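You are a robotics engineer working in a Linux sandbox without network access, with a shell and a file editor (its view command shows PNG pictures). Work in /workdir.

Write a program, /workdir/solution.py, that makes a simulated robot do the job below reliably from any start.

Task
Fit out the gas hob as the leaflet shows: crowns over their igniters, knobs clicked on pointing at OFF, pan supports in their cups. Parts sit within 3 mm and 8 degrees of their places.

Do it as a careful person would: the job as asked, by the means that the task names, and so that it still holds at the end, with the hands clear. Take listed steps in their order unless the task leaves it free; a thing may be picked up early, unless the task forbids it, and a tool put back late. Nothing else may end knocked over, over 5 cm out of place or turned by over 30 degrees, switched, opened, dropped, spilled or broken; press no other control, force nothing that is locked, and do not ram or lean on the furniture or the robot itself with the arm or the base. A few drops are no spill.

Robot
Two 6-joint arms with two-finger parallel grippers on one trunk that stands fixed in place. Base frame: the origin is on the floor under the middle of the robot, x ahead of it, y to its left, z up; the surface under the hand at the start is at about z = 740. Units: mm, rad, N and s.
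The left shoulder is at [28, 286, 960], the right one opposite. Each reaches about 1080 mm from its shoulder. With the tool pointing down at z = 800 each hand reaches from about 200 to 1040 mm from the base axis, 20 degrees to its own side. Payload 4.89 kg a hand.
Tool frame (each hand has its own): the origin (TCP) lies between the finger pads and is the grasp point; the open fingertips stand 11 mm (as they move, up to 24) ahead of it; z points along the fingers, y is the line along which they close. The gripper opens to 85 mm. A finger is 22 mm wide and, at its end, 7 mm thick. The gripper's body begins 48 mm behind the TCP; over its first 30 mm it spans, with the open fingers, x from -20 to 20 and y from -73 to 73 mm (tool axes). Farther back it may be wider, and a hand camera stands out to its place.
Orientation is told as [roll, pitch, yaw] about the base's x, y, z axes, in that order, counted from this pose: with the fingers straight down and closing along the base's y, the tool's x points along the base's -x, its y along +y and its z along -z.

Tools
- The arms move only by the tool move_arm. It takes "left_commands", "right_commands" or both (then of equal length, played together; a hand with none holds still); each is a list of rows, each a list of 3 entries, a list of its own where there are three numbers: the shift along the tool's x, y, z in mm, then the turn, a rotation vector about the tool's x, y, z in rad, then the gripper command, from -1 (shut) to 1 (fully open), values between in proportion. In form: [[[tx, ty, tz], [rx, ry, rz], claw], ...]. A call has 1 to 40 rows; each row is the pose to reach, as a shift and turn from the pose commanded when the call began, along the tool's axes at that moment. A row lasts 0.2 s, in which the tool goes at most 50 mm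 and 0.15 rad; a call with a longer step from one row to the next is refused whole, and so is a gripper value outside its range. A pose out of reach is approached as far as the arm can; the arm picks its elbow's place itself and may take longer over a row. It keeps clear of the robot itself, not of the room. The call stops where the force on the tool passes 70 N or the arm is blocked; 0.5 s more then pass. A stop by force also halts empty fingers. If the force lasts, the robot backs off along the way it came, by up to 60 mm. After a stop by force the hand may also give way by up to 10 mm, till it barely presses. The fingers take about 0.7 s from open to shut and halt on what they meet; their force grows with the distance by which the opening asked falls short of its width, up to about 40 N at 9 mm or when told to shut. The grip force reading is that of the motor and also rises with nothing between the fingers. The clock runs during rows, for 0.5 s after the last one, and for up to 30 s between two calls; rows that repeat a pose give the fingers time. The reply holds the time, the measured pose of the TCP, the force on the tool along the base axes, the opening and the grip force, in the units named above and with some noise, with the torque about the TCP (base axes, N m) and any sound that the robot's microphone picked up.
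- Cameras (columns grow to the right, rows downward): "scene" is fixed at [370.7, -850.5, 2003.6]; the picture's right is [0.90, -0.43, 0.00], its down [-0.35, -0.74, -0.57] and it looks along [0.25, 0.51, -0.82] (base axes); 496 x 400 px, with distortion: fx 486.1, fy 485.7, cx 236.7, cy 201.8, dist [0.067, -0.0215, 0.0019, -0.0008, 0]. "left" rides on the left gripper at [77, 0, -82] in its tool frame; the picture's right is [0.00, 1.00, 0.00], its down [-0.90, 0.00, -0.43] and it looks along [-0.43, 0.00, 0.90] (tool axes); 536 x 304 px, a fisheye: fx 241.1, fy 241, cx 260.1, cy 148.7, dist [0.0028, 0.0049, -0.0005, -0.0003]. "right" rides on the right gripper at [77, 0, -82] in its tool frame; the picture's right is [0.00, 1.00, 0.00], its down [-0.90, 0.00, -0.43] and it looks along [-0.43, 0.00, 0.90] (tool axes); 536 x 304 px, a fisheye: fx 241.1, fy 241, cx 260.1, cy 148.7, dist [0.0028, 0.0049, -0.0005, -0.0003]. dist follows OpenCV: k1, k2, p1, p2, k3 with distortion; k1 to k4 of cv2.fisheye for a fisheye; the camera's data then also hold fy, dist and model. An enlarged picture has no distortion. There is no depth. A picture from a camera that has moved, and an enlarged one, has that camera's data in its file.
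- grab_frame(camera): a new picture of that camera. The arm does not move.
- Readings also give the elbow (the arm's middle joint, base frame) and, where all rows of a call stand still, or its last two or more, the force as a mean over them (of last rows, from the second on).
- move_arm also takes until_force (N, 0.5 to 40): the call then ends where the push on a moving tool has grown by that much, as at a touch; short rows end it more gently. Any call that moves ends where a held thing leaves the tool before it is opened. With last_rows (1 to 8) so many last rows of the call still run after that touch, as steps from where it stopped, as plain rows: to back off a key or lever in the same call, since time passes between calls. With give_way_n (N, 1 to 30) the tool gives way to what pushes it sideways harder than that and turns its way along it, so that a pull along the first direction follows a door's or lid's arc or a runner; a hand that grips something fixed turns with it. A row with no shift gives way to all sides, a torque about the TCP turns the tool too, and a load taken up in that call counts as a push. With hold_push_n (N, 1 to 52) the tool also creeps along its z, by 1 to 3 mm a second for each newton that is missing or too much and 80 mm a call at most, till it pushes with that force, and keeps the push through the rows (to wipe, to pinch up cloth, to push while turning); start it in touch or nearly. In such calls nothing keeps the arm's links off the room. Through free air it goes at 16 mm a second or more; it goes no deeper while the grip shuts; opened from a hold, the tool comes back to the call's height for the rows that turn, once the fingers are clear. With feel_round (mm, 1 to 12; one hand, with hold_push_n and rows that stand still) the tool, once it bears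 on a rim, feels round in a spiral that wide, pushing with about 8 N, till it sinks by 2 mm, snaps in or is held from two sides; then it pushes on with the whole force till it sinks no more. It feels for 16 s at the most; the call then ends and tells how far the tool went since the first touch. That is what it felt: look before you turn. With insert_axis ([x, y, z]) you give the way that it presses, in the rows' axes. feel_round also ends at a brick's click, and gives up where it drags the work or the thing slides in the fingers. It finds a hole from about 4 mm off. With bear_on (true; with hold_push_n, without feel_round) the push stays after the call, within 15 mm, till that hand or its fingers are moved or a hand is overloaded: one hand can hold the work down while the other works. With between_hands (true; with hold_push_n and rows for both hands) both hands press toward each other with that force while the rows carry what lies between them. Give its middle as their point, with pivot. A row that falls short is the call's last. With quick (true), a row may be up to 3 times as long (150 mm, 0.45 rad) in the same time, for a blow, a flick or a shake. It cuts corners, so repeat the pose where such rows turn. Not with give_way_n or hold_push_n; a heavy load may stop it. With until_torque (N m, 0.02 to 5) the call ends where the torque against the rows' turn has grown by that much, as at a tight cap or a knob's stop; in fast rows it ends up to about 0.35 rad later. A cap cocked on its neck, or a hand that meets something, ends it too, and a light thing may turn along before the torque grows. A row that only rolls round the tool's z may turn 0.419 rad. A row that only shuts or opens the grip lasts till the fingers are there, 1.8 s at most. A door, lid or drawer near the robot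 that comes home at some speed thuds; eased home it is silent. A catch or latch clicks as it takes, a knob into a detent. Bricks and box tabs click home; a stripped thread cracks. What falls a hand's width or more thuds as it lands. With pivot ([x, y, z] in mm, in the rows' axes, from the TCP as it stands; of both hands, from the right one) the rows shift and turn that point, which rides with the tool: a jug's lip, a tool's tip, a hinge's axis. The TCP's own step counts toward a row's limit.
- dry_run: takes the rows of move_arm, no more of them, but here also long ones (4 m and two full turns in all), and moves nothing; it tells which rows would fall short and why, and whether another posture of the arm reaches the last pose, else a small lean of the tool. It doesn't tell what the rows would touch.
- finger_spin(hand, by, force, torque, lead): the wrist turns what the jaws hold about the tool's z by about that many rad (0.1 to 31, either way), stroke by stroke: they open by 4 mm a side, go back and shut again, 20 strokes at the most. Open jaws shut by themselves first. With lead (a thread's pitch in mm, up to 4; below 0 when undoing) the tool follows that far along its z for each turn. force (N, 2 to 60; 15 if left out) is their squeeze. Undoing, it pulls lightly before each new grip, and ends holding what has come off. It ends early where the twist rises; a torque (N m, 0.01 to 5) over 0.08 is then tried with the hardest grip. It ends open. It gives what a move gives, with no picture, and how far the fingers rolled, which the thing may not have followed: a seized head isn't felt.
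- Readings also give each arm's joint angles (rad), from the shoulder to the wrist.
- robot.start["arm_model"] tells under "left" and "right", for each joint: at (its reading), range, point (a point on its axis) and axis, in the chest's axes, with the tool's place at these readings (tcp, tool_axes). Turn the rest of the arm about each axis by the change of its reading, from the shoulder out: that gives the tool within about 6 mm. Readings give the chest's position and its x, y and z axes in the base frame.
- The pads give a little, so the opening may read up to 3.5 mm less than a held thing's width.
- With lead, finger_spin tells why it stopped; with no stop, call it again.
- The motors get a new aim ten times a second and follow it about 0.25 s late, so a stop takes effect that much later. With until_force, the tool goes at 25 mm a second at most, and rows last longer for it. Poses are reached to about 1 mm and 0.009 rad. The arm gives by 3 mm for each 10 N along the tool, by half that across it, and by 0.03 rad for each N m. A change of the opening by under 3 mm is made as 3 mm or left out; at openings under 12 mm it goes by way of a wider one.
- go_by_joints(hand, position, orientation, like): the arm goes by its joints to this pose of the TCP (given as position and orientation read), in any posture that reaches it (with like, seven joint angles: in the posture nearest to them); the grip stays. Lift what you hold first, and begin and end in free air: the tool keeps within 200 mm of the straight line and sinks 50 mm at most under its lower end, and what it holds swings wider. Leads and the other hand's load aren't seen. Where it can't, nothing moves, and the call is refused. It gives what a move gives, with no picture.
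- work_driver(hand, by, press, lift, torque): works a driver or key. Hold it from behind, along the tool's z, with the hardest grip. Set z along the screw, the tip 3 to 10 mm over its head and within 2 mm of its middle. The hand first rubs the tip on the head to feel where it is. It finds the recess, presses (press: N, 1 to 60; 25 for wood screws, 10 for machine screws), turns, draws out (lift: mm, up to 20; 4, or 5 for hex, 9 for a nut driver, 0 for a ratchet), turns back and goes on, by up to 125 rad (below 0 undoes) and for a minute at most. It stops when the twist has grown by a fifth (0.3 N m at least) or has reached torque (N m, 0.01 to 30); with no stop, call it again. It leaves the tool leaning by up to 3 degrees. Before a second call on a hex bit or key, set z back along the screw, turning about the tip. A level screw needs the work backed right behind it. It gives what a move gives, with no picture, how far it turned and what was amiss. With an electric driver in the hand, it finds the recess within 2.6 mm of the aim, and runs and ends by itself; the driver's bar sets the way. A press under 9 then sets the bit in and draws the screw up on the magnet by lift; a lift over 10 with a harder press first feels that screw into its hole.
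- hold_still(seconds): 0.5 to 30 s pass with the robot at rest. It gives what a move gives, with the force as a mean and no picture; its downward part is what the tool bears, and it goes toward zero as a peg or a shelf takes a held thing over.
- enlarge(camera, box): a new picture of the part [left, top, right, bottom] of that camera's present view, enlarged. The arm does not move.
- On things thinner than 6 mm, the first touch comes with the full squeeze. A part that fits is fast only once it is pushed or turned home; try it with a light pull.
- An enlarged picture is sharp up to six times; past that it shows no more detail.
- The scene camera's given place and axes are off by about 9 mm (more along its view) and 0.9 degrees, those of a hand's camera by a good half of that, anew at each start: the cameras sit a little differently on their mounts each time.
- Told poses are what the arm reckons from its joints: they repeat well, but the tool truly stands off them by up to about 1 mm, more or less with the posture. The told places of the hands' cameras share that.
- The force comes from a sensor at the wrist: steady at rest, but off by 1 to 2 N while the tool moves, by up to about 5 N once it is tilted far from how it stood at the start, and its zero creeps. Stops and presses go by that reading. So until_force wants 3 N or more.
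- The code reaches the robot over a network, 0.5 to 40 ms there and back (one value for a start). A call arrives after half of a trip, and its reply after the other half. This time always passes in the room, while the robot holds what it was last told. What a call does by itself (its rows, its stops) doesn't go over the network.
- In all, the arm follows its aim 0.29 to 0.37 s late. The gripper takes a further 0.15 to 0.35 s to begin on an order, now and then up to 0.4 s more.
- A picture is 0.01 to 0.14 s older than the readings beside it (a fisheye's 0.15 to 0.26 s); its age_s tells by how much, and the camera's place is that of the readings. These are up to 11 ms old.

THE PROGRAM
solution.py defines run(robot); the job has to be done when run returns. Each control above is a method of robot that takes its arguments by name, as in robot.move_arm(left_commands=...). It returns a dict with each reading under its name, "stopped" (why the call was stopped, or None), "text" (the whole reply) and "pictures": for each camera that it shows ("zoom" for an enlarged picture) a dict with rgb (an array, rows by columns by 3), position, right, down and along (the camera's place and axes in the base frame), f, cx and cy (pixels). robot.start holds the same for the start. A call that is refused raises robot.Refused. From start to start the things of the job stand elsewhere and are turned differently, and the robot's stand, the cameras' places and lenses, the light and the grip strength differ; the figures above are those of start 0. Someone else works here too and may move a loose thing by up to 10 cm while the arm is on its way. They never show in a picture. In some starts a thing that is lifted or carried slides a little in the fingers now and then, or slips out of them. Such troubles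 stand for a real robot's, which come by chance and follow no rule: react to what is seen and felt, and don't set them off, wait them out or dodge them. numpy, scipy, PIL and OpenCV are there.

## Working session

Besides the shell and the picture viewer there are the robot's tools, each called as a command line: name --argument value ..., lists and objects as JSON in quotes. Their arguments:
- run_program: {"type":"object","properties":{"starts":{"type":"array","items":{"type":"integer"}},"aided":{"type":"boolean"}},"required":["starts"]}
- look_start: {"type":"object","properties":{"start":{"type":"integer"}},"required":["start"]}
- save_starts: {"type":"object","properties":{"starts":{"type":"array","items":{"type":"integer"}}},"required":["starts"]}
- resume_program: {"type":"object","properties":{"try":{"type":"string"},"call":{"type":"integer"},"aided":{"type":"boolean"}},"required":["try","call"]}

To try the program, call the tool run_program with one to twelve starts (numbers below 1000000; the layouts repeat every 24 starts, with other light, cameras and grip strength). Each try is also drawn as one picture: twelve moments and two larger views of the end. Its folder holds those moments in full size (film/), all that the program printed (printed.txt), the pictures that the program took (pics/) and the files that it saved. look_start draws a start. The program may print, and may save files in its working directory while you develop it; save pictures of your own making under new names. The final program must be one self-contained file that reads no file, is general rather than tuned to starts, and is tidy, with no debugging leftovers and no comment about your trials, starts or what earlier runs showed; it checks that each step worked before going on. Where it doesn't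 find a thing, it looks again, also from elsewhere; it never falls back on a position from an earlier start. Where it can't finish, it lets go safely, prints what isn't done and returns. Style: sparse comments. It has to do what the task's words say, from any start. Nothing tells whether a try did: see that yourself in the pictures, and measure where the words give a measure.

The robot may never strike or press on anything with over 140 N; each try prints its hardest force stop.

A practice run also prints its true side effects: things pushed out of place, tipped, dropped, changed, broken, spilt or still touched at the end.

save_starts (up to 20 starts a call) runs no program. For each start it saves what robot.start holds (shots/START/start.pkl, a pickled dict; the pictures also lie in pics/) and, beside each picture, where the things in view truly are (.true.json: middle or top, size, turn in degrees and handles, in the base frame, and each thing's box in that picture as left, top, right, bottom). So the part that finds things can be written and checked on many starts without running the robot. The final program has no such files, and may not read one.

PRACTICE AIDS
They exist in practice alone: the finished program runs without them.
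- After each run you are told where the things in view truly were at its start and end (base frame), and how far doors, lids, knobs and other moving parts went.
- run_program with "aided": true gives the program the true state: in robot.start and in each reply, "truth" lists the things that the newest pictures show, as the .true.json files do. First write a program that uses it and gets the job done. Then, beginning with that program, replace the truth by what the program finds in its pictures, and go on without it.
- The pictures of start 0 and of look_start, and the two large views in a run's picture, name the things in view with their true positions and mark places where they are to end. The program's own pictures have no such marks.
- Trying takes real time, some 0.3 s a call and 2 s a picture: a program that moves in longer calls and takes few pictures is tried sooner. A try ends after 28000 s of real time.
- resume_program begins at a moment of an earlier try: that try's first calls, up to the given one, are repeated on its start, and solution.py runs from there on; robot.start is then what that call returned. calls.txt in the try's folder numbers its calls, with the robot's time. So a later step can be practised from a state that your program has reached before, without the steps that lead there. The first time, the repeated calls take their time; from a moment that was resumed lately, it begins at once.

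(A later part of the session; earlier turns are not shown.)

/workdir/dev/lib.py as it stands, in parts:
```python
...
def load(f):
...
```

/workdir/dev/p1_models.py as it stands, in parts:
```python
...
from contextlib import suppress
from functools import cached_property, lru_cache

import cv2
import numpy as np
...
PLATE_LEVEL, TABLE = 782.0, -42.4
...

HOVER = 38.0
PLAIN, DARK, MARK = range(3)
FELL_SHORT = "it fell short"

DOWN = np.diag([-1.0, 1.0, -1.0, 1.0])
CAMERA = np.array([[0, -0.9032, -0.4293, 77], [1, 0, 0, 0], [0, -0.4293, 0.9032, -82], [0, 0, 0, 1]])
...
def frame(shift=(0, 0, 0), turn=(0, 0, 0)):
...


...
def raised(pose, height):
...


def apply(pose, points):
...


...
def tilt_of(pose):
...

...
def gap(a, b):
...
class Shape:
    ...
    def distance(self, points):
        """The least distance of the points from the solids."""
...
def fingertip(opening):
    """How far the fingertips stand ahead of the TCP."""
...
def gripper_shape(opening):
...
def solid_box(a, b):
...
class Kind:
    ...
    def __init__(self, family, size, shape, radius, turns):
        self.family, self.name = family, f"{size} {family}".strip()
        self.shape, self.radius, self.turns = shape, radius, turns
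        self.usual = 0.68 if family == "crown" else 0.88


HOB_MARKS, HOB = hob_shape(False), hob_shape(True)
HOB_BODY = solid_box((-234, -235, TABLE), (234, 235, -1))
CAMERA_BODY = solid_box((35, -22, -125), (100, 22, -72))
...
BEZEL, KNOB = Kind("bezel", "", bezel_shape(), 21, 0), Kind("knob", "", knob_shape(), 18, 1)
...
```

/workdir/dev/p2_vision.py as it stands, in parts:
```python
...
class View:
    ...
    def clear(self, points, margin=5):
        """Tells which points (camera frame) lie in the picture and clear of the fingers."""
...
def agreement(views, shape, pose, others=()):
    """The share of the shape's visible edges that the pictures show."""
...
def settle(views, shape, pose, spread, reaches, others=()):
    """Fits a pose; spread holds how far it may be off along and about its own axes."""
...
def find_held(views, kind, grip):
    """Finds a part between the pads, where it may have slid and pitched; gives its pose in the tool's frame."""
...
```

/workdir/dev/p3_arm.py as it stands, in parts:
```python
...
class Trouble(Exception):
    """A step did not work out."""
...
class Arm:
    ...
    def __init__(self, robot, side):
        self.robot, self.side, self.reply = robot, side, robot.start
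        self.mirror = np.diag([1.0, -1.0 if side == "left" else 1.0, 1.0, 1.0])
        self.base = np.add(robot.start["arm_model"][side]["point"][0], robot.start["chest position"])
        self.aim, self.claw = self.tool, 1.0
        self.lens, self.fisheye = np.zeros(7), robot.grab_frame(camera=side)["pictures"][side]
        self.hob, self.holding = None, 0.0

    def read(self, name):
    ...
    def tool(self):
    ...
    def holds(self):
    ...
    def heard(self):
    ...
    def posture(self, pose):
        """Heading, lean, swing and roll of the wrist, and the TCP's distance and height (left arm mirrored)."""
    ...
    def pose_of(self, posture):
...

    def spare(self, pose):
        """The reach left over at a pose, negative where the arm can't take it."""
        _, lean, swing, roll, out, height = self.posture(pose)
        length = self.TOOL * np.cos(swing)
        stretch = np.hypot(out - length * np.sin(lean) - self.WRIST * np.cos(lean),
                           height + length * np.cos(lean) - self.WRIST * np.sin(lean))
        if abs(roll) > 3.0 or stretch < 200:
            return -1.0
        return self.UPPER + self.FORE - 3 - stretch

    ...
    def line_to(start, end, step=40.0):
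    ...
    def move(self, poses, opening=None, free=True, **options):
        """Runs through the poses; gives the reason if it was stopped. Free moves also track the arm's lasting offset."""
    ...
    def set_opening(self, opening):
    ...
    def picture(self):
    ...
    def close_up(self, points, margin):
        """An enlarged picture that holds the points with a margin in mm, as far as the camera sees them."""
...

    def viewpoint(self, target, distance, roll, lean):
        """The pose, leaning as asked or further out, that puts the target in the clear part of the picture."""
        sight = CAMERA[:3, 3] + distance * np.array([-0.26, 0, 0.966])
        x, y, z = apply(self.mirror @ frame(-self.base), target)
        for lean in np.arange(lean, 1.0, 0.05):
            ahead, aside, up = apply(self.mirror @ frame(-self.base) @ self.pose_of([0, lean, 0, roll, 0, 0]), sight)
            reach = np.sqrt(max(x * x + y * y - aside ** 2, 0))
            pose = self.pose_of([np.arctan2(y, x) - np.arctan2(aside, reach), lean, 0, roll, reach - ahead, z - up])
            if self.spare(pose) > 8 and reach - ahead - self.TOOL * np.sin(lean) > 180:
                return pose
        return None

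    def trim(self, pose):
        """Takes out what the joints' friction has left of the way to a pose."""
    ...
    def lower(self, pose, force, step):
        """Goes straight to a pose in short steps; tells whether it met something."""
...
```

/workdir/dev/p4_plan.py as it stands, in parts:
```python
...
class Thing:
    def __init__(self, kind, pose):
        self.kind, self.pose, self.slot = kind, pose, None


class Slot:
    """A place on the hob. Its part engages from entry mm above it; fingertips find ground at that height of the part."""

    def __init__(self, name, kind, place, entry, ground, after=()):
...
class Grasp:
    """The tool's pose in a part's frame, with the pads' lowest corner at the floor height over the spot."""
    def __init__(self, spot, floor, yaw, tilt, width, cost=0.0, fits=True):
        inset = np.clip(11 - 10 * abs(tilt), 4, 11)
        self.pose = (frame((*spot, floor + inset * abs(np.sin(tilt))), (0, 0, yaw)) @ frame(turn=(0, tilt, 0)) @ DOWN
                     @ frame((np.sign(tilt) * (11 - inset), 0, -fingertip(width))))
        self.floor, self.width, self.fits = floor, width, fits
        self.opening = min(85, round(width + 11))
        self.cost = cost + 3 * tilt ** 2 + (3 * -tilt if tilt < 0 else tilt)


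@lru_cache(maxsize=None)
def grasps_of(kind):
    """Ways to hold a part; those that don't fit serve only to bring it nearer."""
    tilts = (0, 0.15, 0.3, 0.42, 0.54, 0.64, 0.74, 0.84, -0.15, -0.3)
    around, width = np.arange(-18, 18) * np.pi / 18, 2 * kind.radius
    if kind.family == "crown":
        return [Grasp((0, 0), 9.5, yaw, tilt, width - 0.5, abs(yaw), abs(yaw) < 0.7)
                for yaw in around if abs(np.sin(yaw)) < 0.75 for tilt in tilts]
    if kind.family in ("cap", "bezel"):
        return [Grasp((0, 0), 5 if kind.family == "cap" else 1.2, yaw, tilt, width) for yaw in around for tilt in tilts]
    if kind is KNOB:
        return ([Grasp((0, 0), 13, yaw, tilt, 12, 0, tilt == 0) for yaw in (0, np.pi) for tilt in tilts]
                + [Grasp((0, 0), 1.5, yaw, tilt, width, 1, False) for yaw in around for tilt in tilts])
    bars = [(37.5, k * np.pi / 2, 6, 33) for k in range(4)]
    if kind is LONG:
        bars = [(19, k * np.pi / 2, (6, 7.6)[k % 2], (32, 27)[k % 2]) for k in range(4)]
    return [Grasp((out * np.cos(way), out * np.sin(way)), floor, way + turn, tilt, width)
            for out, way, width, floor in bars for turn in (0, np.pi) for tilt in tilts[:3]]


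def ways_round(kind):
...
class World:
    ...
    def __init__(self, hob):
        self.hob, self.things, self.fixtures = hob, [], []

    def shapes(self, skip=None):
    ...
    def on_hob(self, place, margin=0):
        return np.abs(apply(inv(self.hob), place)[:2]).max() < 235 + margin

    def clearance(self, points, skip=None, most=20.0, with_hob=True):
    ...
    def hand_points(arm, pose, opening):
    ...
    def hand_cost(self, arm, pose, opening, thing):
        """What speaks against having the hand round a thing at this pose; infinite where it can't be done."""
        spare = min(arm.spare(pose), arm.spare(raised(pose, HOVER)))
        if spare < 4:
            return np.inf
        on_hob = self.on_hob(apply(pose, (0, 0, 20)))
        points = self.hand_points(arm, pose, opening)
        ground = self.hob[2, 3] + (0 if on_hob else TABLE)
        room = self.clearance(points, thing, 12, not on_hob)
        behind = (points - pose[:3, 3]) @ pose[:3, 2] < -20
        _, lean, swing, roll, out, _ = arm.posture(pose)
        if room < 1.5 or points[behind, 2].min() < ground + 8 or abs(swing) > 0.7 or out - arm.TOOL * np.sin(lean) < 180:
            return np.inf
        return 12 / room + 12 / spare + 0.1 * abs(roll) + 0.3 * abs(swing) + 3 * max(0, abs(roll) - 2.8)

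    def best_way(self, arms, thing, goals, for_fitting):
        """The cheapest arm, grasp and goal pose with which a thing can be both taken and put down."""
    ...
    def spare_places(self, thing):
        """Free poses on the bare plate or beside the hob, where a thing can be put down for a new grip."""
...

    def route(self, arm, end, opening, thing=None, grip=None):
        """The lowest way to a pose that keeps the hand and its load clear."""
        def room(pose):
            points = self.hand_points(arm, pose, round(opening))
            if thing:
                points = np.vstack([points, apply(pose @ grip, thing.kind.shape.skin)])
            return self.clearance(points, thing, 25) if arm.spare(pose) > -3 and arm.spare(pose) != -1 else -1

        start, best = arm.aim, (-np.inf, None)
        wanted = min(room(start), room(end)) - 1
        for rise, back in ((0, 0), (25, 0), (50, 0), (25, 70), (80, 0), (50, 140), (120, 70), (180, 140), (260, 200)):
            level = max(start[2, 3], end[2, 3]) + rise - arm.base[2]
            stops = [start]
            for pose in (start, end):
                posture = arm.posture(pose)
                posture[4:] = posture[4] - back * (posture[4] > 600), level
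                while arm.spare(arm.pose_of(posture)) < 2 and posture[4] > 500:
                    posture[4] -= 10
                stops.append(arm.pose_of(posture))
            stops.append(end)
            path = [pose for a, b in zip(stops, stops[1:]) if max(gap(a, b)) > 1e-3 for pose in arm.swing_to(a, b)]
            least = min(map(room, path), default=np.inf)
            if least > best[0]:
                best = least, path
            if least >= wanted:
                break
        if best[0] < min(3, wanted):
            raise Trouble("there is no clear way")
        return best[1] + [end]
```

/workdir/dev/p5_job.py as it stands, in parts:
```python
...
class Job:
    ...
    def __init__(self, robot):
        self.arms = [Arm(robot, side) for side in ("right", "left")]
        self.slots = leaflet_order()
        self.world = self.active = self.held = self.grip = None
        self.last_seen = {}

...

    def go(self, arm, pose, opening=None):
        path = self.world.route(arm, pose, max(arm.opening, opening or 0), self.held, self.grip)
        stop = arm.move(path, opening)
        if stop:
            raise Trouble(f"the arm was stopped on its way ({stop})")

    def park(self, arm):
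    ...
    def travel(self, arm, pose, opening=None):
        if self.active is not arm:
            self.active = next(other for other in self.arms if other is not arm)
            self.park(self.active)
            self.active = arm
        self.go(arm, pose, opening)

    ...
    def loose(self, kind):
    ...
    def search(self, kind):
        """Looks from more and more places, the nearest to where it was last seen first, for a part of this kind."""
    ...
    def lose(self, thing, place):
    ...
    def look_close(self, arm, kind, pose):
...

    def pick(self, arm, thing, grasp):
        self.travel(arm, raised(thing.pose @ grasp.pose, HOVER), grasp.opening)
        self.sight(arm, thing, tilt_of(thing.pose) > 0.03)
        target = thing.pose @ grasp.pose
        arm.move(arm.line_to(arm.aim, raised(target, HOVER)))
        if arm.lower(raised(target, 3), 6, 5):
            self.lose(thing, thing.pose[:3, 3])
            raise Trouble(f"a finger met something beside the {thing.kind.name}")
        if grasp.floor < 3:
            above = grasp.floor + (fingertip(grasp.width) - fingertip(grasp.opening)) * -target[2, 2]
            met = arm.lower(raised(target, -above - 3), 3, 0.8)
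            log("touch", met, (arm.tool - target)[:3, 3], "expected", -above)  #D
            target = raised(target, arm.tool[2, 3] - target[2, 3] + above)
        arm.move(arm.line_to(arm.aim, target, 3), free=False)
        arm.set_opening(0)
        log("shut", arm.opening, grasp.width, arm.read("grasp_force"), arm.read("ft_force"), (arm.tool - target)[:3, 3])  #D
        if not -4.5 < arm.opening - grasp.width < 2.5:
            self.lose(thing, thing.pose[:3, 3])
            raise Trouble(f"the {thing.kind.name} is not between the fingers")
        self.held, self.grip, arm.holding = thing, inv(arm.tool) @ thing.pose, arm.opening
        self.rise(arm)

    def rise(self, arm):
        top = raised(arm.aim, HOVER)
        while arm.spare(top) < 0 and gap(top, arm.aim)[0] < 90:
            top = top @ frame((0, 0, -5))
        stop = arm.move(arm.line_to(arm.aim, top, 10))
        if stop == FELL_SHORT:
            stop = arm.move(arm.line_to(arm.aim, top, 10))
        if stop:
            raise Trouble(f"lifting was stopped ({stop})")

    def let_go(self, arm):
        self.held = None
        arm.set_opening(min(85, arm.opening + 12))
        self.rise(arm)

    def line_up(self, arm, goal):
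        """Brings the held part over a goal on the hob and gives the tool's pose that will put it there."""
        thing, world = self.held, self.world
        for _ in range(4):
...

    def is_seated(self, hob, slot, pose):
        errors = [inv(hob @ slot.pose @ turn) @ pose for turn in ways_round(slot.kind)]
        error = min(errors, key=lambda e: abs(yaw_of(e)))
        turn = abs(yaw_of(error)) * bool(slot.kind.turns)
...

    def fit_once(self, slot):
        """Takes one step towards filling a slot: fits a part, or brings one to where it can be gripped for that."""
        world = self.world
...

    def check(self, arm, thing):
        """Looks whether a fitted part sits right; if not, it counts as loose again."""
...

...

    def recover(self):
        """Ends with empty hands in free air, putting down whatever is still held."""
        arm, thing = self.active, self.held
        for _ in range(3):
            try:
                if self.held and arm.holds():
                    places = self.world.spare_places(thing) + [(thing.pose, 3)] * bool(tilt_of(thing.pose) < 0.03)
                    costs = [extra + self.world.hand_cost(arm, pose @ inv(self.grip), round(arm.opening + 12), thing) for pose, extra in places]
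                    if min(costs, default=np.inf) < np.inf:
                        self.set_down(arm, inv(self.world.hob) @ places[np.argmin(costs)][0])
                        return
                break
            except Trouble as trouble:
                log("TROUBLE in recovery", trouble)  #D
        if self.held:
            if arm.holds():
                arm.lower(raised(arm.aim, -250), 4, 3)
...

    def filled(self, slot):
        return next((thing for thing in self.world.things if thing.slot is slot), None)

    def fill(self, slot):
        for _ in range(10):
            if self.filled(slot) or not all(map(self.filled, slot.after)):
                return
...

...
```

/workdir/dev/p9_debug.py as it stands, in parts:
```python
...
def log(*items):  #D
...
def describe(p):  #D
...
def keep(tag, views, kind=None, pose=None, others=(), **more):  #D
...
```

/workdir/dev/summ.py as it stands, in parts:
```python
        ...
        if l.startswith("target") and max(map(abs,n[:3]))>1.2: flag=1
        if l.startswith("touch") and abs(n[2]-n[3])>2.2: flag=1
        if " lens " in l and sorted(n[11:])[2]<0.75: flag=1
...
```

View /workdir/v/a.png

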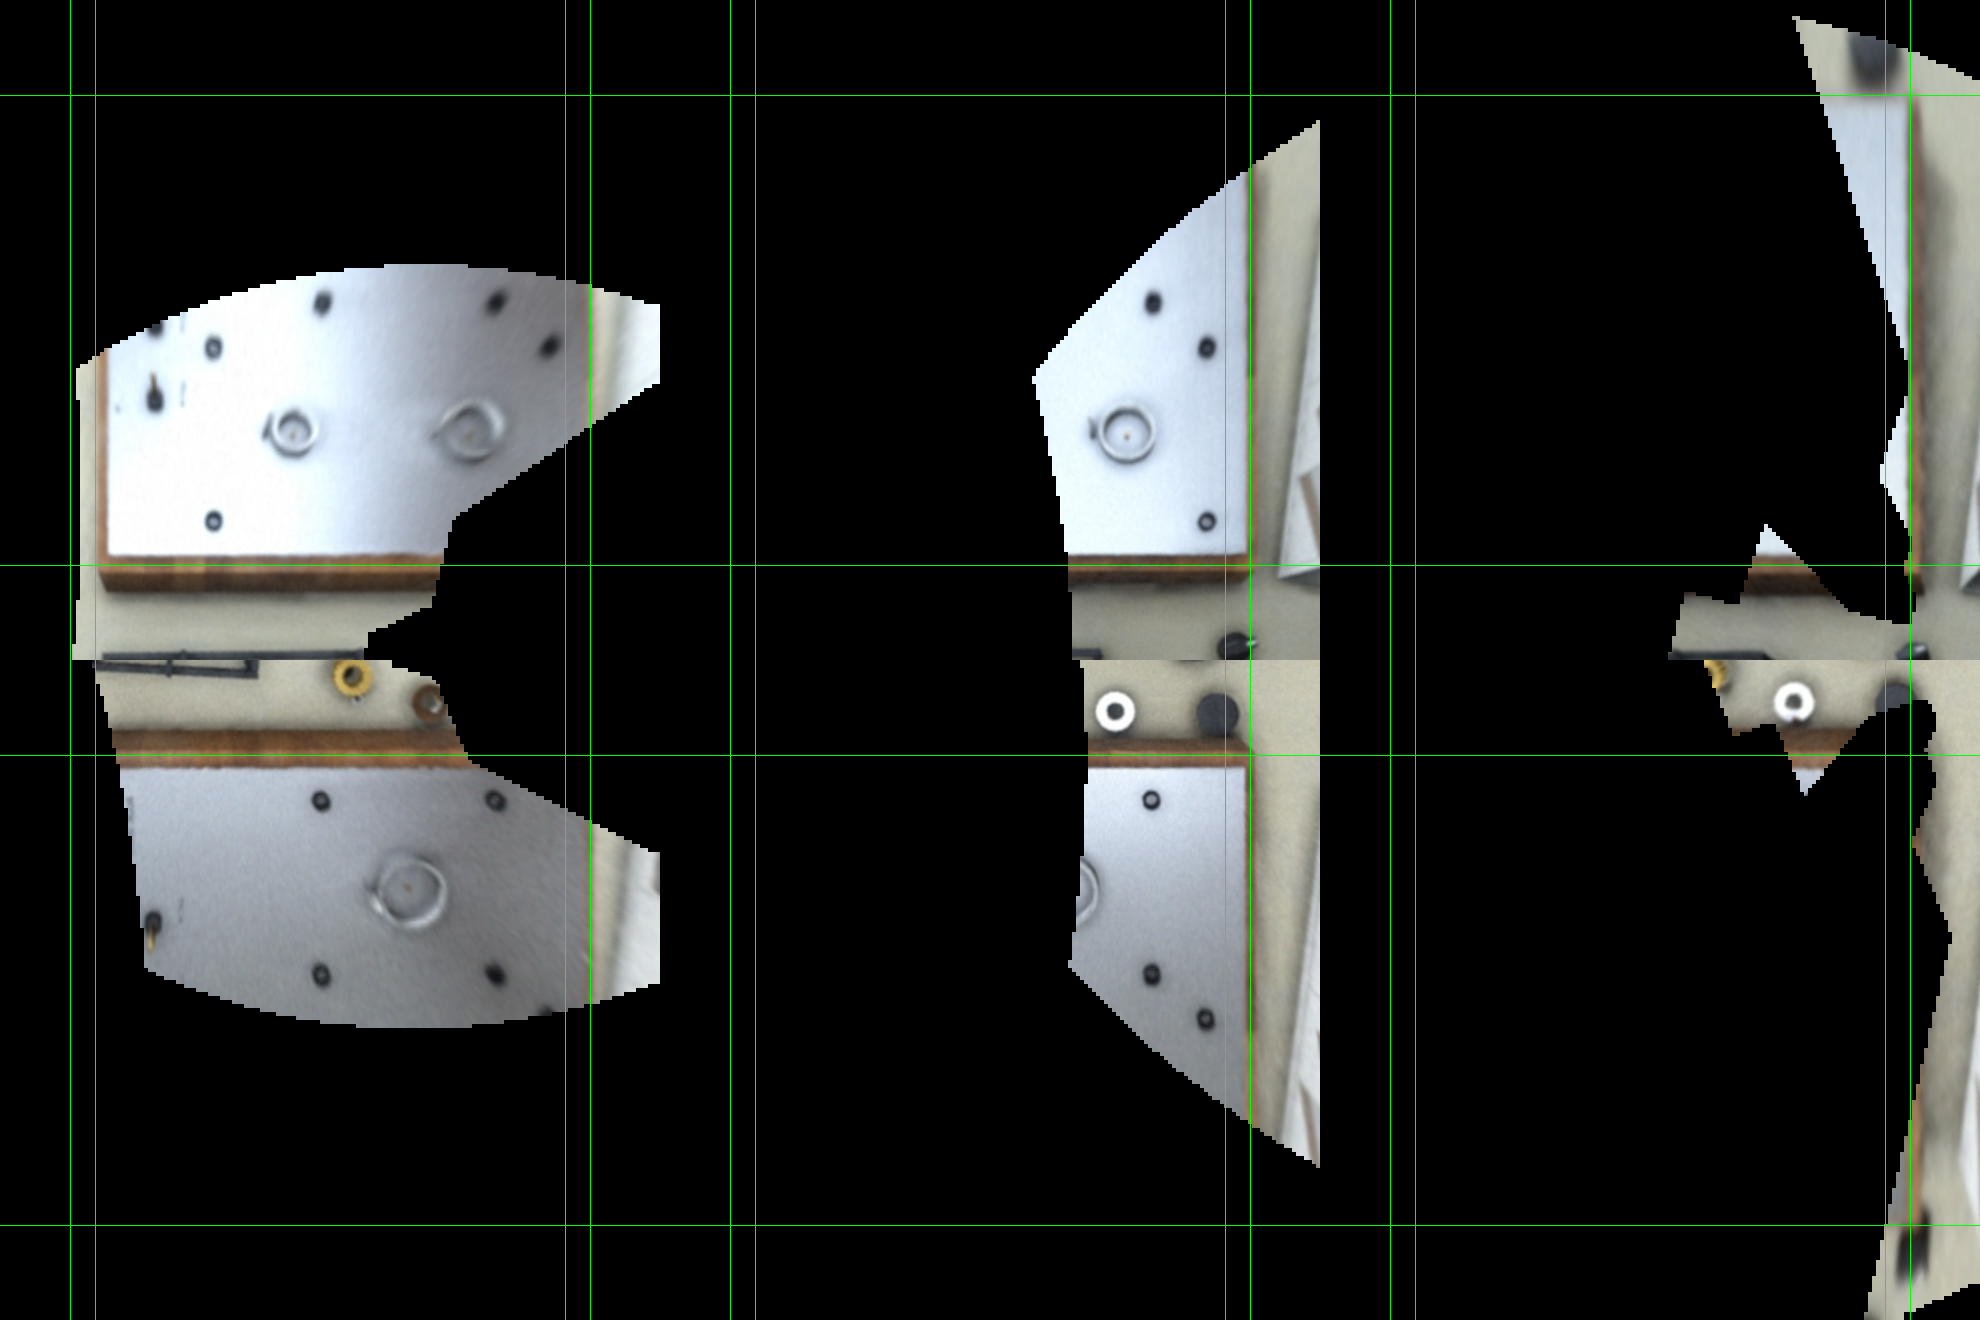

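```bash
cd /workdir; for d in runs/01[145]_*; do python3 - "$d" <<'E'
import sys
d=sys.argv[1]
L=[l.rstrip() for l in open(d+"/log.txt")]
cur=None
for i,l in enumerate(L):
    if l.startswith("=="): cur=l
    if l.startswith("TROUBLE") and ("left the fingers" in l or "leaves" in l or "left the" in l):
        print(d[5:],cur[:110]); print("     ",l[:260].replace("the arm was stopped on its way (stopped in row","(row").replace("; the commanded pose is now the measured one",""))
        for m in L[i+1:i+8]:
            if m.startswith(("spot","long","square")): print("         ",m[:120]); break
E
done
```

```text
011_start1 == medium crown right True [ 734.7  -368.01] [ 0.28 -0.1   0.34] [ 0.29 -0.09  0.3 ] t 289.2
      TROUBLE (row 7 (right hand): the held thing left the tool) t 303.3 [ 750.5 -336.5  879.2] 0.0  thud
          spot 743 -334 0.94 medium crown 0.469 [ 745.17 -334.11  740.44] -50
014_start0 == large cap right True [ 895.7  -519.35] [ 0.  -0.  -0.1] [ 0.   0.  -0.1] t 253.3
      TROUBLE the large cap has left the fingers t 273.6 [791.  -93.9 856.6] 0.0
014_start12 == large crown left True [ 521.5  -108.52] [0.   0.   2.63] [ 0.    0.   -0.04] t 135.3
      TROUBLE (row 6 (left hand): the held thing left the tool) t 163.0 [534.3 -88.9 848.2] 18.4
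          spot 517 -107 0.903 large crown 0.688 [ 519.17 -107.61  739.2 ] 112
014_start12 == large cap left True [814.29  65.08] [-0.    0.   -0.07] [ 0.    0.   -0.04] t 299.1
      TROUBLE (row 6 (left hand): the held thing left the tool) t 317.7 [800.3  98.1 856. ] 31.5  thud
          spot 844 48 0.792 large cap 0.894 [845.97  48.42 739.2 ] 0
014_start4 == right bezel right True [1033.9  -311.84] [0.39 0.17 2.76] [-0.42  0.01  0.03] t 459.6
      TROUBLE the bezel has left the fingers t 493.3 [544.8  42.6 846.7] 0.0
          spot 369 25 0.492 medium cap 0.213 [368.81  23.1  740.35] 0
014_start4 == long support left True [676.63 553.1 ] [-0.   -0.    0.95] [0.   0.   0.09] t 834.2
      TROUBLE the long support has left the fingers t 854.4 [744.1 222.5 877.2] 0.0
          long support 0.703 0.959 [675.40 556.49 737.94 | 0.5 -0.3 78.0]
014_start5 == large cap right True [1059.87 -348.79] [0.49 0.24 2.73] [0.48 0.26 2.68] t 258.7
      TROUBLE (row 5 (right hand): the held thing left the tool) t 278.1 [1040.3 -329.8  860.6] 23.2
          spot 1060 -342 0.841 large cap 0.921 [1060.91 -341.26  740.58] 0
014_start5 == long support left True [646.59 460.72] [-0.   -0.   -0.08] [ 0.    0.   -1.37] t 656.4
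      TROUBLE the long support has left the fingers t 692.6 [764.4 140.8 872.4] 0.0
          long support 0.525 0.86 [645.52 463.72 737.06 | -0.0 -0.2 101.6]
014_start6 == medium crown right False [ 804.71 -267.22] [ 0.   -0.    0.12] [0.   0.   0.38] t 201.0
      TROUBLE the medium crown has left the fingers t 217.8 [640.3 -45.9 852.2] 0.0
          spot 819 -273 0.766 medium crown 0.675 [ 815.99 -266.34  740.95] 10
014_start6 == middle knob left True [960.71 452.06] [0.   0.   0.26] [ 0.    0.   -2.81] t 608.0
      TROUBLE the knob has left the fingers t 631.0 [538.3 113.3 871.5] 0.0
015_start14 == medium crown right True [ 726.12 -421.01] [ 0.15 -0.    0.02] [ 0.14 -0.06  0.43] t 185.0
      TROUBLE (row 5 (right hand): the held thing left the tool) t 198.3 [ 731.2 -412.5  879.4] 38.9
          spot 712 -405 0.937 medium crown 0.763 [ 714.4  -405.05  740.84] -10
015_start19 == medium crown right True [ 750.61 -333.87] [-0.04 -0.3   1.7 ] [ 0.29 -0.09  0.3 ] t 196.5
      TROUBLE lifting was stopped (stopped in row 4 (right hand): the held thing left the tool) t 210.4 [ 750.6 -330.8  811. ] 40.9
          spot 750 -337 0.944 medium crown 0.746 [ 751.03 -335.75  740.63] -98
015_start7 == large cap right True [1013.79 -498.56] [0.27 0.12 2.73] [-0.22  0.21  0.75] t 277.6
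      TROUBLE (row 15 (right hand): the held thing left the tool) t 299.5 [ 964.1 -322.9  860. ] 18.7  thud
          spot 978 -386 0.85 large cap 0.889 [ 980.15 -386.27  740.34] 0
015_start7 == long support left True [649.81 474.97] [ 0.   0.  -0.4] [0.   0.   0.16] t 921.0
      TROUBLE (row 8 (left hand): the held thing left the tool) t 931.9 [671.  416.3 876.3] 0.0
          long support 0.809 0.917 [667.70 455.57 738.05 | -0.0 0.3 176.3]
015_start9 == small cap right True [1105.11 -390.3 ] [0.67 0.35 2.73] [-0.3   0.69  1.11] t 314.6
      TROUBLE (row 5 (right hand): the held thing left the tool) t 330.3 [1087.5 -373.   862.6] 0.0
          spot 1122 -480 0.94 small cap 0.632 [1123.39 -478.73  740.88] 0
```

```bash
cd /workdir; grep -h -B1 "^push" runs/01[45]_*/log.txt | grep -v "^--" | sed 's/; the commanded pose is now the measured one/ CM/' | cut -c1-150 | awk 'NR<=24'; echo; grep -h -B1 "^push" runs/01[45]_*/log.txt | grep "^down" | sed 's/[][]/ /g' | awk '{printf "%.1f ", $4}'; echo; grep -h "^push" runs/01[45]_*/log.txt | sed 's/[][]/ /g' | awk '{printf "%.1f ", $4}'; python3 -c "
import pickle
s=pickle.load(open('/workdir/shots/0/start.pkl','rb'))
print(s['arm_model']['right']['range'], s['arm_model']['right']['at'])"
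```

```text
down [ 0.49  0.5  10.04] [ 1.  -0.3  0.7]
push [ 1.09 -0.1   0.04] [0.5 0.8 4.1]  snap ars again, or is held from two sides CM
down [ 0.26  0.34 10.16] [ 0.8 -0.3  0.5]
push [ 1.66 -0.16 -0.34] [-2.6  1.9  3.1]  snap ars again, or is held from two sides CM
down [ 0.08 -0.2   0.6 ] [0.1 0.4 0.6]
push [ 0.28  0.5  -0.8 ] [-2.2  1.7  0.8]  snap ars again, or is held from two sides CM
down [ 0.42 -0.15  9.57] [0.1 0.1 0.7]
push [ 0.82 -0.55 -0.13] [-3.5 -2.1  4.2]  snap ars again, or is held from two sides CM
down [0.43 0.19 9.76] [-1.  -0.4  1. ]
push [ 2.03 -0.71 -0.44] [-2.8 -1.9  2.5]  snap ars again, or is held from two sides CM
down [ 0.36 -0.73  3.64] [ 0.1 -0.7  0.2]
push [ 0.86 -1.23  0.34] [-1.7 -3.2  0.6]  snap ars again, or is held from two sides CM
down [ 0.41 -0.2   9.19] [-0.2 -1.   0.4]
push [ 3.31 -1.1  -1.21] [0.2 0.3 2.9]  snap ars again, or is held from two sides CM
down [ 0.52 -0.29  9.78] [ 0.6 -1.   0.8]
push [ 2.22 -0.79 -0.22] [0.2 1.  2. ]  snap ars again, or is held from two sides CM
down [0.23 0.38 0.49] [1.  0.1 0.9]
push [ 0.93  0.28 -1.31] [ 1.2 -0.7  3.6]  snap ars again, or is held from two sides CM
down [-0.32 -0.03  9.85] [0.5 0.8 0.4]
push [ 3.08  0.17 -0.85] [0.9 1.5 1.8]  snap ars again, or is held from two sides CM
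down [ 0.67 -0.14  1.68] [-0.5  0.6  1.1]
push [0.67 0.06 0.28] [0.1 0.8 1.2]  snap ars again, or is held from two sides CM
down [0.51 0.04 9.99] [0.5 0.3 0.6]
push [ 1.51 -0.06  0.19] [-2.4  1.6  3.6]  snap ars again, or is held from two sides CM

10.0 10.2 0.6 9.6 9.8 3.6 9.2 9.8 0.5 9.8 1.7 10.0 9.2 0.9 10.0 7.0 10.5 8.8 7.2 4.0 0.2 1.3 1.4 1.2 9.9 8.4 0.6 8.3 8.2 -0.0 10.2 10.1 8.3 9.6 9.1 0.2 10.2 11.1 0.5 0.9 1.4 1.4 9.6 10.2 10.5 10.2 11.8 10.2 9.1 9.3 1.3 10.0 9.9 0.5 
0.0 -0.3 -0.8 -0.1 -0.4 0.3 -1.2 -0.2 -1.3 -0.8 0.3 0.2 -0.4 -0.4 -0.2 0.2 0.4 -0.8 -0.2 -0.2 -0.8 -0.1 -0.1 0.1 0.3 -0.8 -0.8 0.3 0.6 -1.4 -0.2 -0.3 0.1 -0.6 -0.4 -1.5 -0.5 0.3 -1.1 -0.3 -0.2 -0.0 -0.2 -0.1 -0.3 -1.2 -0.4 -0.6 -0.0 0.1 0.1 0.2 -0.2 0.5 [[-2.96706, 2.96706], [-1.65806, 1.95477], [0.0, 0.0], [0.03491, 2.86234], [-1.15192, 4.76475], [-2.96706, 2.96706], [-3.05433, 3.05433]] [0.05707, 0.32673, 0.0, 1.531, 1.8579, 1.57062, 0.05725]
```

```bash
cd /workdir; cp -r dev dev_bak1; python3 - <<'E'
import re
def sub(f, a, b, n=1):
    s=open(f).read()
    assert s.count(a)>=1, (f,a)
    assert n==0 or s.count(a)==n, (f,a,s.count(a))
    open(f,"w").write(s.replace(a,b))
p1,p2,p3,p4,p5=[f"dev/{n}" for n in ("p1_models.py","p2_vision.py","p3_arm.py","p4_plan.py","p5_job.py")]
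sub(p1,"HOB_BODY = solid_box((-234, -235, TABLE), (234, 235, -1))","HOB_BODY = solid_box((-233, -235, TABLE), (265, 235, -1))")
sub(p1,'''        self.usual = 0.68 if family == "crown" else 0.88
''','''        self.usual = 0.68 if family == "crown" else 0.88
        self.waist = {"crown": 13, "cap": 10.5, "knob": 6}.get(family)
''')
sub(p4,'''        return np.abs(apply(inv(self.hob), place)[:2]).max() < 235 + margin
''','''        (low, high), local = HOB_BODY.bounds, apply(inv(self.hob), place)
        return bool(((low - margin < local) & (local < high + margin))[:2].all())
''')

# arm
sub(p3,"        self.hob, self.holding = None, 0.0\n","        self.hob = self.held = self.grip = None\n        self.holding = 0.0\n")
sub(p3,'''    def viewpoint(self, target, distance, roll, lean):
        """The pose, leaning as asked or further out, that puts the target in the clear part of the picture."""
        sight = CAMERA[:3, 3] + distance * np.array([-0.26, 0, 0.966])
        x, y, z = apply(self.mirror @ frame(-self.base), target)
        for lean in np.arange(lean, 1.0, 0.05):
            ahead, aside, up = apply(self.mirror @ frame(-self.base) @ self.pose_of([0, lean, 0, roll, 0, 0]), sight)
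            reach = np.sqrt(max(x * x + y * y - aside ** 2, 0))
            pose = self.pose_of([np.arctan2(y, x) - np.arctan2(aside, reach), lean, 0, roll, reach - ahead, z - up])
            if self.spare(pose) > 8 and reach - ahead - self.TOOL * np.sin(lean) > 180:
                return pose
        return None
''','''    def viewpoint(self, target, distance, roll, lean):
        """The pose, leaning as asked or further out, that puts the target in the clear part of the picture."""
        sight = CAMERA[:3, 3] + distance * np.array([-0.26, 0, 0.966])
        poses = (self.pose_at(target, (outward, 0, roll), sight) for outward in np.arange(lean, 1.0, 0.05))
        return next((pose for pose in poses if self.spare(pose) > 8 and self.is_easy(pose)), None)
''')
sub(p3,'''    def spare(self, pose):
''','''    def pose_at(self, target, wrist, point=(0, 0, 0)):
        """The pose with this lean, swing and roll that puts a point of the tool's frame on the target."""
        local = self.mirror @ frame(-self.base)
        x, y, z = apply(local, target)
        ahead, aside, up = apply(local @ self.pose_of([0, *wrist, 0, 0]), point)
        reach = np.sqrt(max(x * x + y * y - aside ** 2, 0))
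        return self.pose_of([np.arctan2(y, x) - np.arctan2(aside, reach), *wrist, reach - ahead, z - up])

    def is_easy(self, pose, widest=0.7):
        """Tells whether the wrist stays away from the shoulder and from the swing at which its axes line up."""
        _, lean, swing, _, out, _ = self.posture(pose)
        return abs(swing) < widest and out - self.TOOL * np.sin(lean) > 180

    def spare(self, pose):
''')
s=open(p3).read()
s+='''
    def press(self, force, rows, **options):
        """Pushes straight down with a force and eases off again; gives the sounds that it made."""
        down = (-self.aim[2, :3]).tolist()
        stop = self.move([self.aim] * rows, free=False, hold_push_n=force, insert_axis=down, **options)
        sounds = self.heard()
        log("press", force, options, self.read("ft_force"), sounds, stop and stop[-70:])  #D
        if not stop or self.read("ft_force")[2] > 8:
            self.move([self.aim] * 6, free=False, hold_push_n=2, insert_axis=down, give_way_n=2)
        self.aim = self.tool
        return sounds

    def shut_on(self, thing, width):
        """Shuts the fingers; if they stop at the width, the thing counts as held."""
        self.set_opening(0)
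        log("shut", self.opening, width, self.read("grasp_force"), self.read("ft_force"))  #D
        if -4.5 < self.opening - width < 2.5:
            self.held, self.grip, self.holding = thing, inv(self.tool) @ thing.pose, self.opening
        return bool(self.held)

    def release(self):
        self.held = None
        self.set_opening(min(85, self.opening + 12))
'''
open(p3,"w").write(s)

# plan
sub(p4,'''        self.kind, self.pose, self.slot = kind, pose, None
''','''        self.kind, self.pose, self.slot = kind, pose, None

    @property
    def toppled(self):
        return tilt_of(self.pose) > 1
''')
sub(p4,'''        self.cost = cost + 3 * tilt ** 2 + (3 * -tilt if tilt < 0 else tilt)
''','''        self.cost = cost + 3 * tilt ** 2 + (3 * -tilt if tilt < 0 else tilt)

    def clears(self, points, room):
        return gripper_shape(self.opening).distance(apply(inv(self.pose), points)) > room
''')
sub(p4,'''    tilts = (0, 0.15, 0.3, 0.42, 0.54, 0.64, 0.74, 0.84, -0.15, -0.3)
    around, width = np.arange(-18, 18) * np.pi / 18, 2 * kind.radius
    if kind.family == "crown":
        return [Grasp((0, 0), 9.5, yaw, tilt, width - 0.5, abs(yaw), abs(yaw) < 0.7)
                for yaw in around if abs(np.sin(yaw)) < 0.75 for tilt in tilts]
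    if kind.family in ("cap", "bezel"):
        return [Grasp((0, 0), 5 if kind.family == "cap" else 1.2, yaw, tilt, width) for yaw in around for tilt in tilts]
    if kind is KNOB:
        return ([Grasp((0, 0), 13, yaw, tilt, 12, 0, tilt == 0) for yaw in (0, np.pi) for tilt in tilts]
                + [Grasp((0, 0), 1.5, yaw, tilt, width, 1, False) for yaw in around for tilt in tilts])
''','''    width = 2 * kind.radius
    if kind.family == "crown":
        return [Grasp((0, 0), 9.5 if abs(np.sin(yaw)) < 0.75 else 13.5, yaw, tilt, width - 0.5,
                      abs(yaw) + 2 * (abs(np.sin(yaw)) > 0.75), abs(yaw) < 0.7) for yaw in YAWS for tilt in TILTS]
    if kind.family in ("cap", "bezel"):
        return [Grasp((0, 0), 5 if kind.family == "cap" else 1.2, yaw, tilt, width) for yaw in YAWS for tilt in TILTS]
    if kind is KNOB:
        return ([Grasp((0, 0), 13, yaw, tilt, 12, 0, tilt == 0) for yaw in (0, np.pi) for tilt in TILTS]
                + [Grasp((0, 0), 1.5, yaw, tilt, width, 1, False) for yaw in YAWS for tilt in TILTS])
''')
sub(p4,'''for turn in (0, np.pi) for tilt in tilts[:3]]
''','''for turn in (0, np.pi) for tilt in TILTS[:3]]


def grasps_toppled(thing):
    """Ways to hold a toppled part across its waist, the nearer to its underside the better."""
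    kind, pose, grasps = thing.kind, thing.pose, []
    middle, ground = apply(pose, (0, 0, kind.waist)), apply(pose, kind.shape.skin)[:, 2].min()
    base = inv(pose) @ frame((*middle[:2], ground), (0, 0, np.arctan2(pose[1, 2], pose[0, 2])))
    for yaw in YAWS:
        for tilt in TILTS:
            grasp = Grasp((0, 0), max(1.2, middle[2] - ground - 5), yaw, tilt, 2 * kind.radius)
            grasp.pose = base @ grasp.pose
            if abs(grasp.pose[2, 1]) < 0.1 and grasp.pose[2, 2] > 0.5 and grasp.clears(kind.shape.skin, 1.5):
                grasps.append(grasp)
    return grasps
''')
sub(p1,'''HOVER = 38.0
''','''HOVER = 38.0
YAWS = np.arange(-18, 18) * np.pi / 18
TILTS = (0, 0.15, 0.3, 0.42, 0.54, 0.64, 0.74, 0.84, -0.15, -0.3)
''')
sub(p4,"self.hob, self.things, self.fixtures = hob, [], []","self.hob, self.things, self.fixtures, self.tried = hob, [], [], []")
sub(p4,'''        _, lean, swing, roll, out, _ = arm.posture(pose)
        if room < 1.5 or points[behind, 2].min() < ground + 8 or abs(swing) > 0.7 or out - arm.TOOL * np.sin(lean) < 180:
            return np.inf
        return 12 / room + 12 / spare + 0.1 * abs(roll) + 0.3 * abs(swing) + 3 * max(0, abs(roll) - 2.8)
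''','''        if room < 1.5 or points[behind, 2].min() < ground + 8 or not arm.is_easy(pose):
            return np.inf
        swing, roll = np.abs(arm.posture(pose)[2:4])
        tries = sum(np.less(gap(pose, earlier), (15, 0.3)).all() for earlier in self.tried)
        return 12 / room + 12 / spare + 0.1 * roll + 0.3 * swing + 3 * max(0, roll - 2.8) + tries
''')
sub(p4,'''    def route(self, arm, end, opening, thing=None, grip=None):
        """The lowest way to a pose that keeps the hand and its load clear."""
        def room(pose):
            points = self.hand_points(arm, pose, round(opening))
            if thing:
                points = np.vstack([points, apply(pose @ grip, thing.kind.shape.skin)])
            return self.clearance(points, thing, 25) if arm.spare(pose) > -3 and arm.spare(pose) != -1 else -1
''','''    def neighbours(self, thing):
        points = apply(thing.pose, thing.kind.shape.skin)
        return [other for other in self.things if other is not thing and not other.slot and not other.toppled
                and other.kind.shape.distance(apply(inv(other.pose), points)) < 35]

    def meeting(self, giver, taker, grasps):
        """The giver's pose and the taker's grasp with which a part passes most easily from hand to hand."""
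        def strain(arm, pose):
            behind = pose @ frame((0, 0, -STAND_OFF))
            own_side = apply(arm.mirror @ pose, (0, 0, -arm.TOOL))[1] < -90
            if not own_side or not all(arm.spare(p) > 20 and arm.is_easy(p, 0.95) for p in (pose, behind)):
                return np.inf
            return np.square(arm.posture(pose)[1:4]) @ (0.3, 2, 0.1)

        hand = apply(inv(giver.grip), np.vstack([gripper_shape(round(giver.opening + 6)).skin, CAMERA_BODY.skin]))
        grasps = [grasp for grasp in grasps if grasp.cost < 6 and grasp.width > 12 and grasp.clears(hand, 4)
                  and CAMERA_BODY.distance(apply(inv(grasp.pose), hand)) > 8]
        best = np.inf, None, None
        for wrist in product(np.arange(-1.5, 1.9, 0.3), np.arange(0, 1, 0.3), np.arange(-2.8, 2.9, 0.4)):
            pose = giver.pose_at((560, 0, self.hob[2, 3] + 270), wrist)
            cost = strain(giver, pose)
            for grasp in grasps if cost < best[0] else ():
                total = cost + 0.3 * grasp.cost + strain(taker, pose @ giver.grip @ grasp.pose)
                if total < best[0]:
                    best = total, pose, grasp
        log("meeting", len(grasps), best[0])  #D
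        if best[0] == np.inf:
            raise Trouble("the hands can't meet")
        return best[1:]

    def route(self, arm, end, opening):
        """The lowest way to a pose that keeps the hand and its load clear."""
        def room(pose):
            points = self.hand_points(arm, pose, round(opening))
            if arm.held:
                points = np.vstack([points, apply(pose @ arm.grip, arm.held.kind.shape.skin)])
            return self.clearance(points, arm.held, 25) if arm.spare(pose) > -3 else -1
''')
sub(p3,'''        if abs(roll) > 3.0 or stretch < 200:
            return -1.0''','''        if abs(roll) > 3.0 or stretch < 200:
            return -10.0''')
sub(p1,"HOVER = 38.0\n","HOVER, STAND_OFF = 38.0, 70.0\n")
sub(p1,"from functools import cached_property, lru_cache\n","from functools import cached_property, lru_cache\nfrom itertools import product\n")

# job
s=open(p5).read()
a=s.index("    def pick(self"); b=s.index("    def is_seated")
s=s[:a]+'''    def pick(self, arm, thing, grasp):
        self.travel(arm, raised(thing.pose @ grasp.pose, HOVER), grasp.opening)
        self.sight(arm, thing, tilt_of(thing.pose) > 0.03 and not thing.toppled)
        target = thing.pose @ grasp.pose
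        arm.move(arm.line_to(arm.aim, raised(target, HOVER)))
        if arm.lower(raised(target, 3), 6, 5):
            self.lose(thing, thing.pose[:3, 3])
            raise Trouble(f"a finger met something beside the {thing.kind.name}")
        if grasp.floor < 3:
            above = grasp.floor + (fingertip(grasp.width) - fingertip(grasp.opening)) * -target[2, 2]
            arm.lower(raised(target, -above - 3), 3, 0.8)
            log("touch", (arm.tool - target)[:3, 3], "expected", -above)  #D
            target = raised(target, arm.tool[2, 3] - target[2, 3] + above)
        arm.move(arm.line_to(arm.aim, target, 3), free=False)
        if not arm.shut_on(thing, grasp.width):
            self.lose(thing, thing.pose[:3, 3])
            raise Trouble(f"the {thing.kind.name} is not between the fingers")
        self.rise(arm)

    @staticmethod
    def rise(arm):
        top = raised(arm.aim, HOVER)
        while arm.spare(top) < 0 and gap(top, arm.aim)[0] < 90:
            top = top @ frame((0, 0, -5))
        stop = arm.move(arm.line_to(arm.aim, top, 10))
        if stop == FELL_SHORT:
            stop = arm.move(arm.line_to(arm.aim, top, 10))
        if stop:
            raise Trouble(f"lifting was stopped ({stop})")

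    def let_go(self, arm):
        arm.release()
        self.rise(arm)

    @staticmethod
    def make_sure_of_load(arm):
        if not arm.holds():
            raise Trouble(f"the {arm.held.kind.name} has left the fingers")

    def look_at_load(self, arm):
        """Measures how the held part sits in the fingers; gives the pictures, and whether that is beyond doubt."""
        kind = arm.held.kind
        self.make_sure_of_load(arm)
        views = self.look_close(arm, kind, arm.tool @ arm.grip)
        grip, share = find_held(views, kind, arm.grip)
        keep("held", views, kind, views[0].tool @ grip)  #D
        log("held", describe(inv(arm.grip) @ grip), share, arm.opening)  #D
        slid, arm.grip = gap(grip, arm.grip)[0], grip
        return views, share > 0.7 * kind.usual and slid < 6

    def line_up(self, arm, goal):
        """Brings the held part over a goal on the hob and gives the tool's pose that will put it there."""
        for _ in range(4):
            self.travel(arm, raised(arm.hob @ goal @ inv(arm.grip), HOVER))
            views, sure = self.look_at_load(arm)
            if sure:
                others = [(arm.held.kind.shape, views[0].tool @ arm.grip)] + self.world.shapes(arm.held)[1:]
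                hob = settle(views, HOB, arm.hob, (0.8, 0.8, 0.3, 0, 0, 0), (2, 1, 0.5), others)
                log("target", describe(inv(arm.hob) @ hob), agreement(views, HOB, hob, others))  #D
                return hob @ goal @ inv(arm.grip)
        raise Trouble(f"the {arm.held.kind.name} sits askew in the fingers")

    @staticmethod
    def fingers_below(arm, height):
        """How far the fingertips reach below a height of the held part."""
        corners = [(x, 0, fingertip(arm.opening)) for x in (-11, 11)]
        return max(0, height - apply(inv(arm.grip), corners)[:, 2].min())

    def insert(self, arm, slot, goal):
        for _ in range(4):
            target = self.line_up(arm, goal)
            blocked = self.fingers_below(arm, slot.ground)
            if blocked > 4.5 or self.world.hand_cost(arm, raised(target, blocked), round(arm.opening + 12), arm.held) == np.inf:
                raise Trouble(f"the {slot.kind.name} needs a new grip")
            arm.move(arm.line_to(arm.aim, raised(target, HOVER)))
            if not arm.lower(raised(target, slot.entry + 3), 5, 5):
                arm.trim(raised(target, slot.entry + 3))
                log("trim", (arm.tool - target)[:3, 3], arm.read("ft_force"))  #D
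                home = self.click_on(arm, target) if slot.kind is KNOB else self.ease_in(arm, target, blocked)
                if home and arm.holds():
                    return
            self.make_sure_of_load(arm)
            self.rise(arm)
        raise Trouble(f"the {slot.kind.name} does not go into its place")

    @staticmethod
    def ease_in(arm, target, blocked):
        """Lowers a part into its seat; if it stops on a rim, feels round for the way in."""
        for force in (4, 7, 14):
            if force < 10:
                arm.lower(raised(target, -4), force, 1.2)
            else:
                arm.press(force, 2, feel_round=3)
            log("down", (arm.tool - target)[:3, 3], arm.read("ft_force"), blocked)  #D
            if arm.tool[2, 3] - target[2, 3] < 1.5 + (blocked + 1.5) * (blocked > 0):
                return True
        return False

    @staticmethod
    def click_on(arm, target):
        """Feels a knob onto its spindle and pushes it home till it snaps."""
        arm.lower(raised(target, -4), 4, 1.2)
        log("down", (arm.tool - target)[:3, 3], arm.read("ft_force"))  #D
        sounds = arm.heard()
        for _ in range(3):
            if "snap" not in sounds and arm.holds():
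                on_top = arm.tool[2, 3] - target[2, 3] > 3
                sounds = arm.press(52, 2, feel_round=4) if on_top else arm.press(52, 10, give_way_n=3)
                log("push", (arm.tool - target)[:3, 3], arm.read("ft_force"), sounds)  #D
        return "snap" in sounds and arm.tool[2, 3] - target[2, 3] < 3

    def set_down(self, arm, place):
        thing, target = arm.held, place @ inv(arm.grip)
        self.travel(arm, raised(target, HOVER))
        self.make_sure_of_load(arm)
        if not arm.lower(raised(target, 10), 5, 5):
            arm.lower(raised(target, -6), 4, 1.2)
        log("set down", (arm.tool - target)[:3, 3])  #D
        thing.pose = place
        self.let_go(arm)

    def put_aside(self, arm, more_places=()):
        """Puts the held part down at the handiest free place; tells whether there was one."""
        places = self.world.spare_places(arm.held) + list(more_places)
        costs = [extra + self.world.hand_cost(arm, place @ inv(arm.grip), round(arm.opening + 12), arm.held)
                 for place, extra in places]
        if min(costs, default=np.inf) < np.inf:
            self.set_down(arm, places[np.argmin(costs)][0])
        return not arm.held

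    def hand_over(self, giver, grasps):
        """Passes the held part to the other hand and gives that arm."""
        thing, taker = giver.held, self.other(giver)
        self.look_at_load(giver)
        pose, grasp = self.world.meeting(giver, taker, grasps)
        log("hand over", giver.posture(pose), taker.posture(pose @ giver.grip @ grasp.pose))  #D
        self.go(giver, pose)
        self.look_at_load(giver)
        held = Thing(thing.kind, taker.hob @ inv(giver.hob) @ giver.tool @ giver.grip)
        target = held.pose @ grasp.pose
        self.go(taker, target @ frame((0, 0, -STAND_OFF)), grasp.opening)
        keep("taker", taker.close_up(held.pose[:3, 3], 60), thing.kind, held.pose)  #D
        taken = not taker.lower(target, 6, 4) and taker.shut_on(held, grasp.width)
        leaving = giver if taken else taker
        leaving.release()
        if taken:
            taker.held, self.active = thing, taker
        leaving.move(leaving.line_to(leaving.aim, leaving.aim @ frame((0, 0, -STAND_OFF)), 15))
        self.park(leaving)
        if not taken:
            raise Trouble(f"the other hand did not get the {thing.kind.name}")
        return taker

    def set_upright(self, thing):
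        """Takes a toppled part by its underside, passes it to the other hand and puts it down the right way up."""
        options = [(grasp.cost + self.world.hand_cost(arm, thing.pose @ grasp.pose, grasp.opening, thing), arm, grasp)
                   for grasp in grasps_toppled(thing) for arm in self.arms]
        cost, arm, grasp = min(options, key=lambda option: option[0], default=(np.inf, None, None))
        if cost == np.inf:
            return False
        log("== upright", thing.kind.name, arm.side, describe(thing.pose), arm.posture(thing.pose @ grasp.pose)[1:4])  #D
        self.world.tried.append(thing.pose @ grasp.pose)
        self.pick(arm, thing, grasp)
        if not self.put_aside(self.hand_over(arm, grasps_of(thing.kind))):
            raise Trouble(f"there is no free place for the {thing.kind.name}")
        self.lose(thing, thing.pose[:3, 3])
        return True

'''+s[b:]
a=s.index("    def fit_once"); b=s.index("    def check(")
s=s[:a]+'''    def carry(self, thing, slot=None):
        """Fits an upright part into a slot, or else moves it to a free place; tells whether there is a way to."""
        world = self.world
        goals = [(world.hob @ slot.pose @ turn, 0) for turn in ways_round(slot.kind)] if slot else world.spare_places(thing)
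        _, *way = world.best_way(self.arms, thing, goals, bool(slot))
        if not way:
            return False
        arm, grasp, goal = way
        log("==", slot.name if slot else "relay " + thing.kind.family, arm.side, bool(slot), thing.pose[:2, 3], arm.posture(thing.pose @ grasp.pose)[1:4], arm.posture(goal @ grasp.pose)[1:4], "t", arm.reply["time"])  #D
        world.tried += [pose @ grasp.pose for pose in (thing.pose, goal)[:1 + bool(slot)]]
        self.pick(arm, thing, grasp)
        goal = inv(world.hob) @ goal
        if slot:
            self.insert(arm, slot, goal)
            thing.slot, thing.pose = slot, arm.hob @ goal
            self.let_go(arm)
            self.check(arm, thing)
        else:
            self.set_down(arm, arm.hob @ goal)
        return True

    def fit_once(self, slot):
        """Takes one step towards filling a slot: fits a part, moves it for a new grip, rights it or makes room round it."""
        world = self.world
        if not self.loose(slot.kind):
            self.search(slot.kind)
        things = sorted(self.loose(slot.kind), key=lambda thing: (not world.on_hob(thing.pose[:3, 3]), thing.pose[0, 3]))
        if any(self.set_upright(thing) if thing.toppled else self.carry(thing, slot) or self.carry(thing) for thing in things):
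            return
        if any(self.carry(other) for thing in things for other in world.neighbours(thing)):
            return
        for thing in things:
            self.lose(thing, thing.pose[:3, 3])
        raise Trouble(f"the {slot.kind.name} can't be gripped where it lies")

'''+s[b:]
a=s.index("    def recover"); b=s.index("    def filled")
s=s[:a]+'''    def recover(self):
        """Ends with empty hands in free air, putting down whatever is still held."""
        arm = self.active
        thing = arm.held
        for _ in range(3):
            with suppress(Trouble):
                if arm.held and arm.holds():
                    self.put_aside(arm, [(thing.pose, 3)] if thing.toppled or tilt_of(thing.pose) < 0.03 else [])
        if arm.held:
            if arm.holds():
                arm.lower(raised(arm.aim, -350), 4, 3)
            self.lose(thing, arm.tool[:3, 3])
        with suppress(Trouble):
            self.let_go(arm)

'''+s[b:]
open(p5,"w").write(s)
sub(p5,"        self.world = self.active = self.held = self.grip = None\n","        self.world = self.active = None\n")
sub(p5,"opening or 0), self.held, self.grip)","opening or 0))")
sub(p5,'''            self.active = next(other for other in self.arms if other is not arm)
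''','''            self.active = self.other(arm)
''')
sub(p5,'''    def go(self, arm''','''    def other(self, arm):
        return self.arms[arm is self.arms[0]]

    def go(self, arm''')
sub(p5,'''    def fill(self, slot):
''','''    def fill(self, slot):
        self.world.tried.clear()
''')
E
sed -i 's/if l.startswith("touch") and abs(n\[2\]-n\[3\])>2.2/if l.startswith("press 14"): flag=1\n        if l.startswith("touch") and abs(n[2]-n[3])>2.2/' dev/summ.py
dev/build.sh
```

```text
1644 solution.py
```

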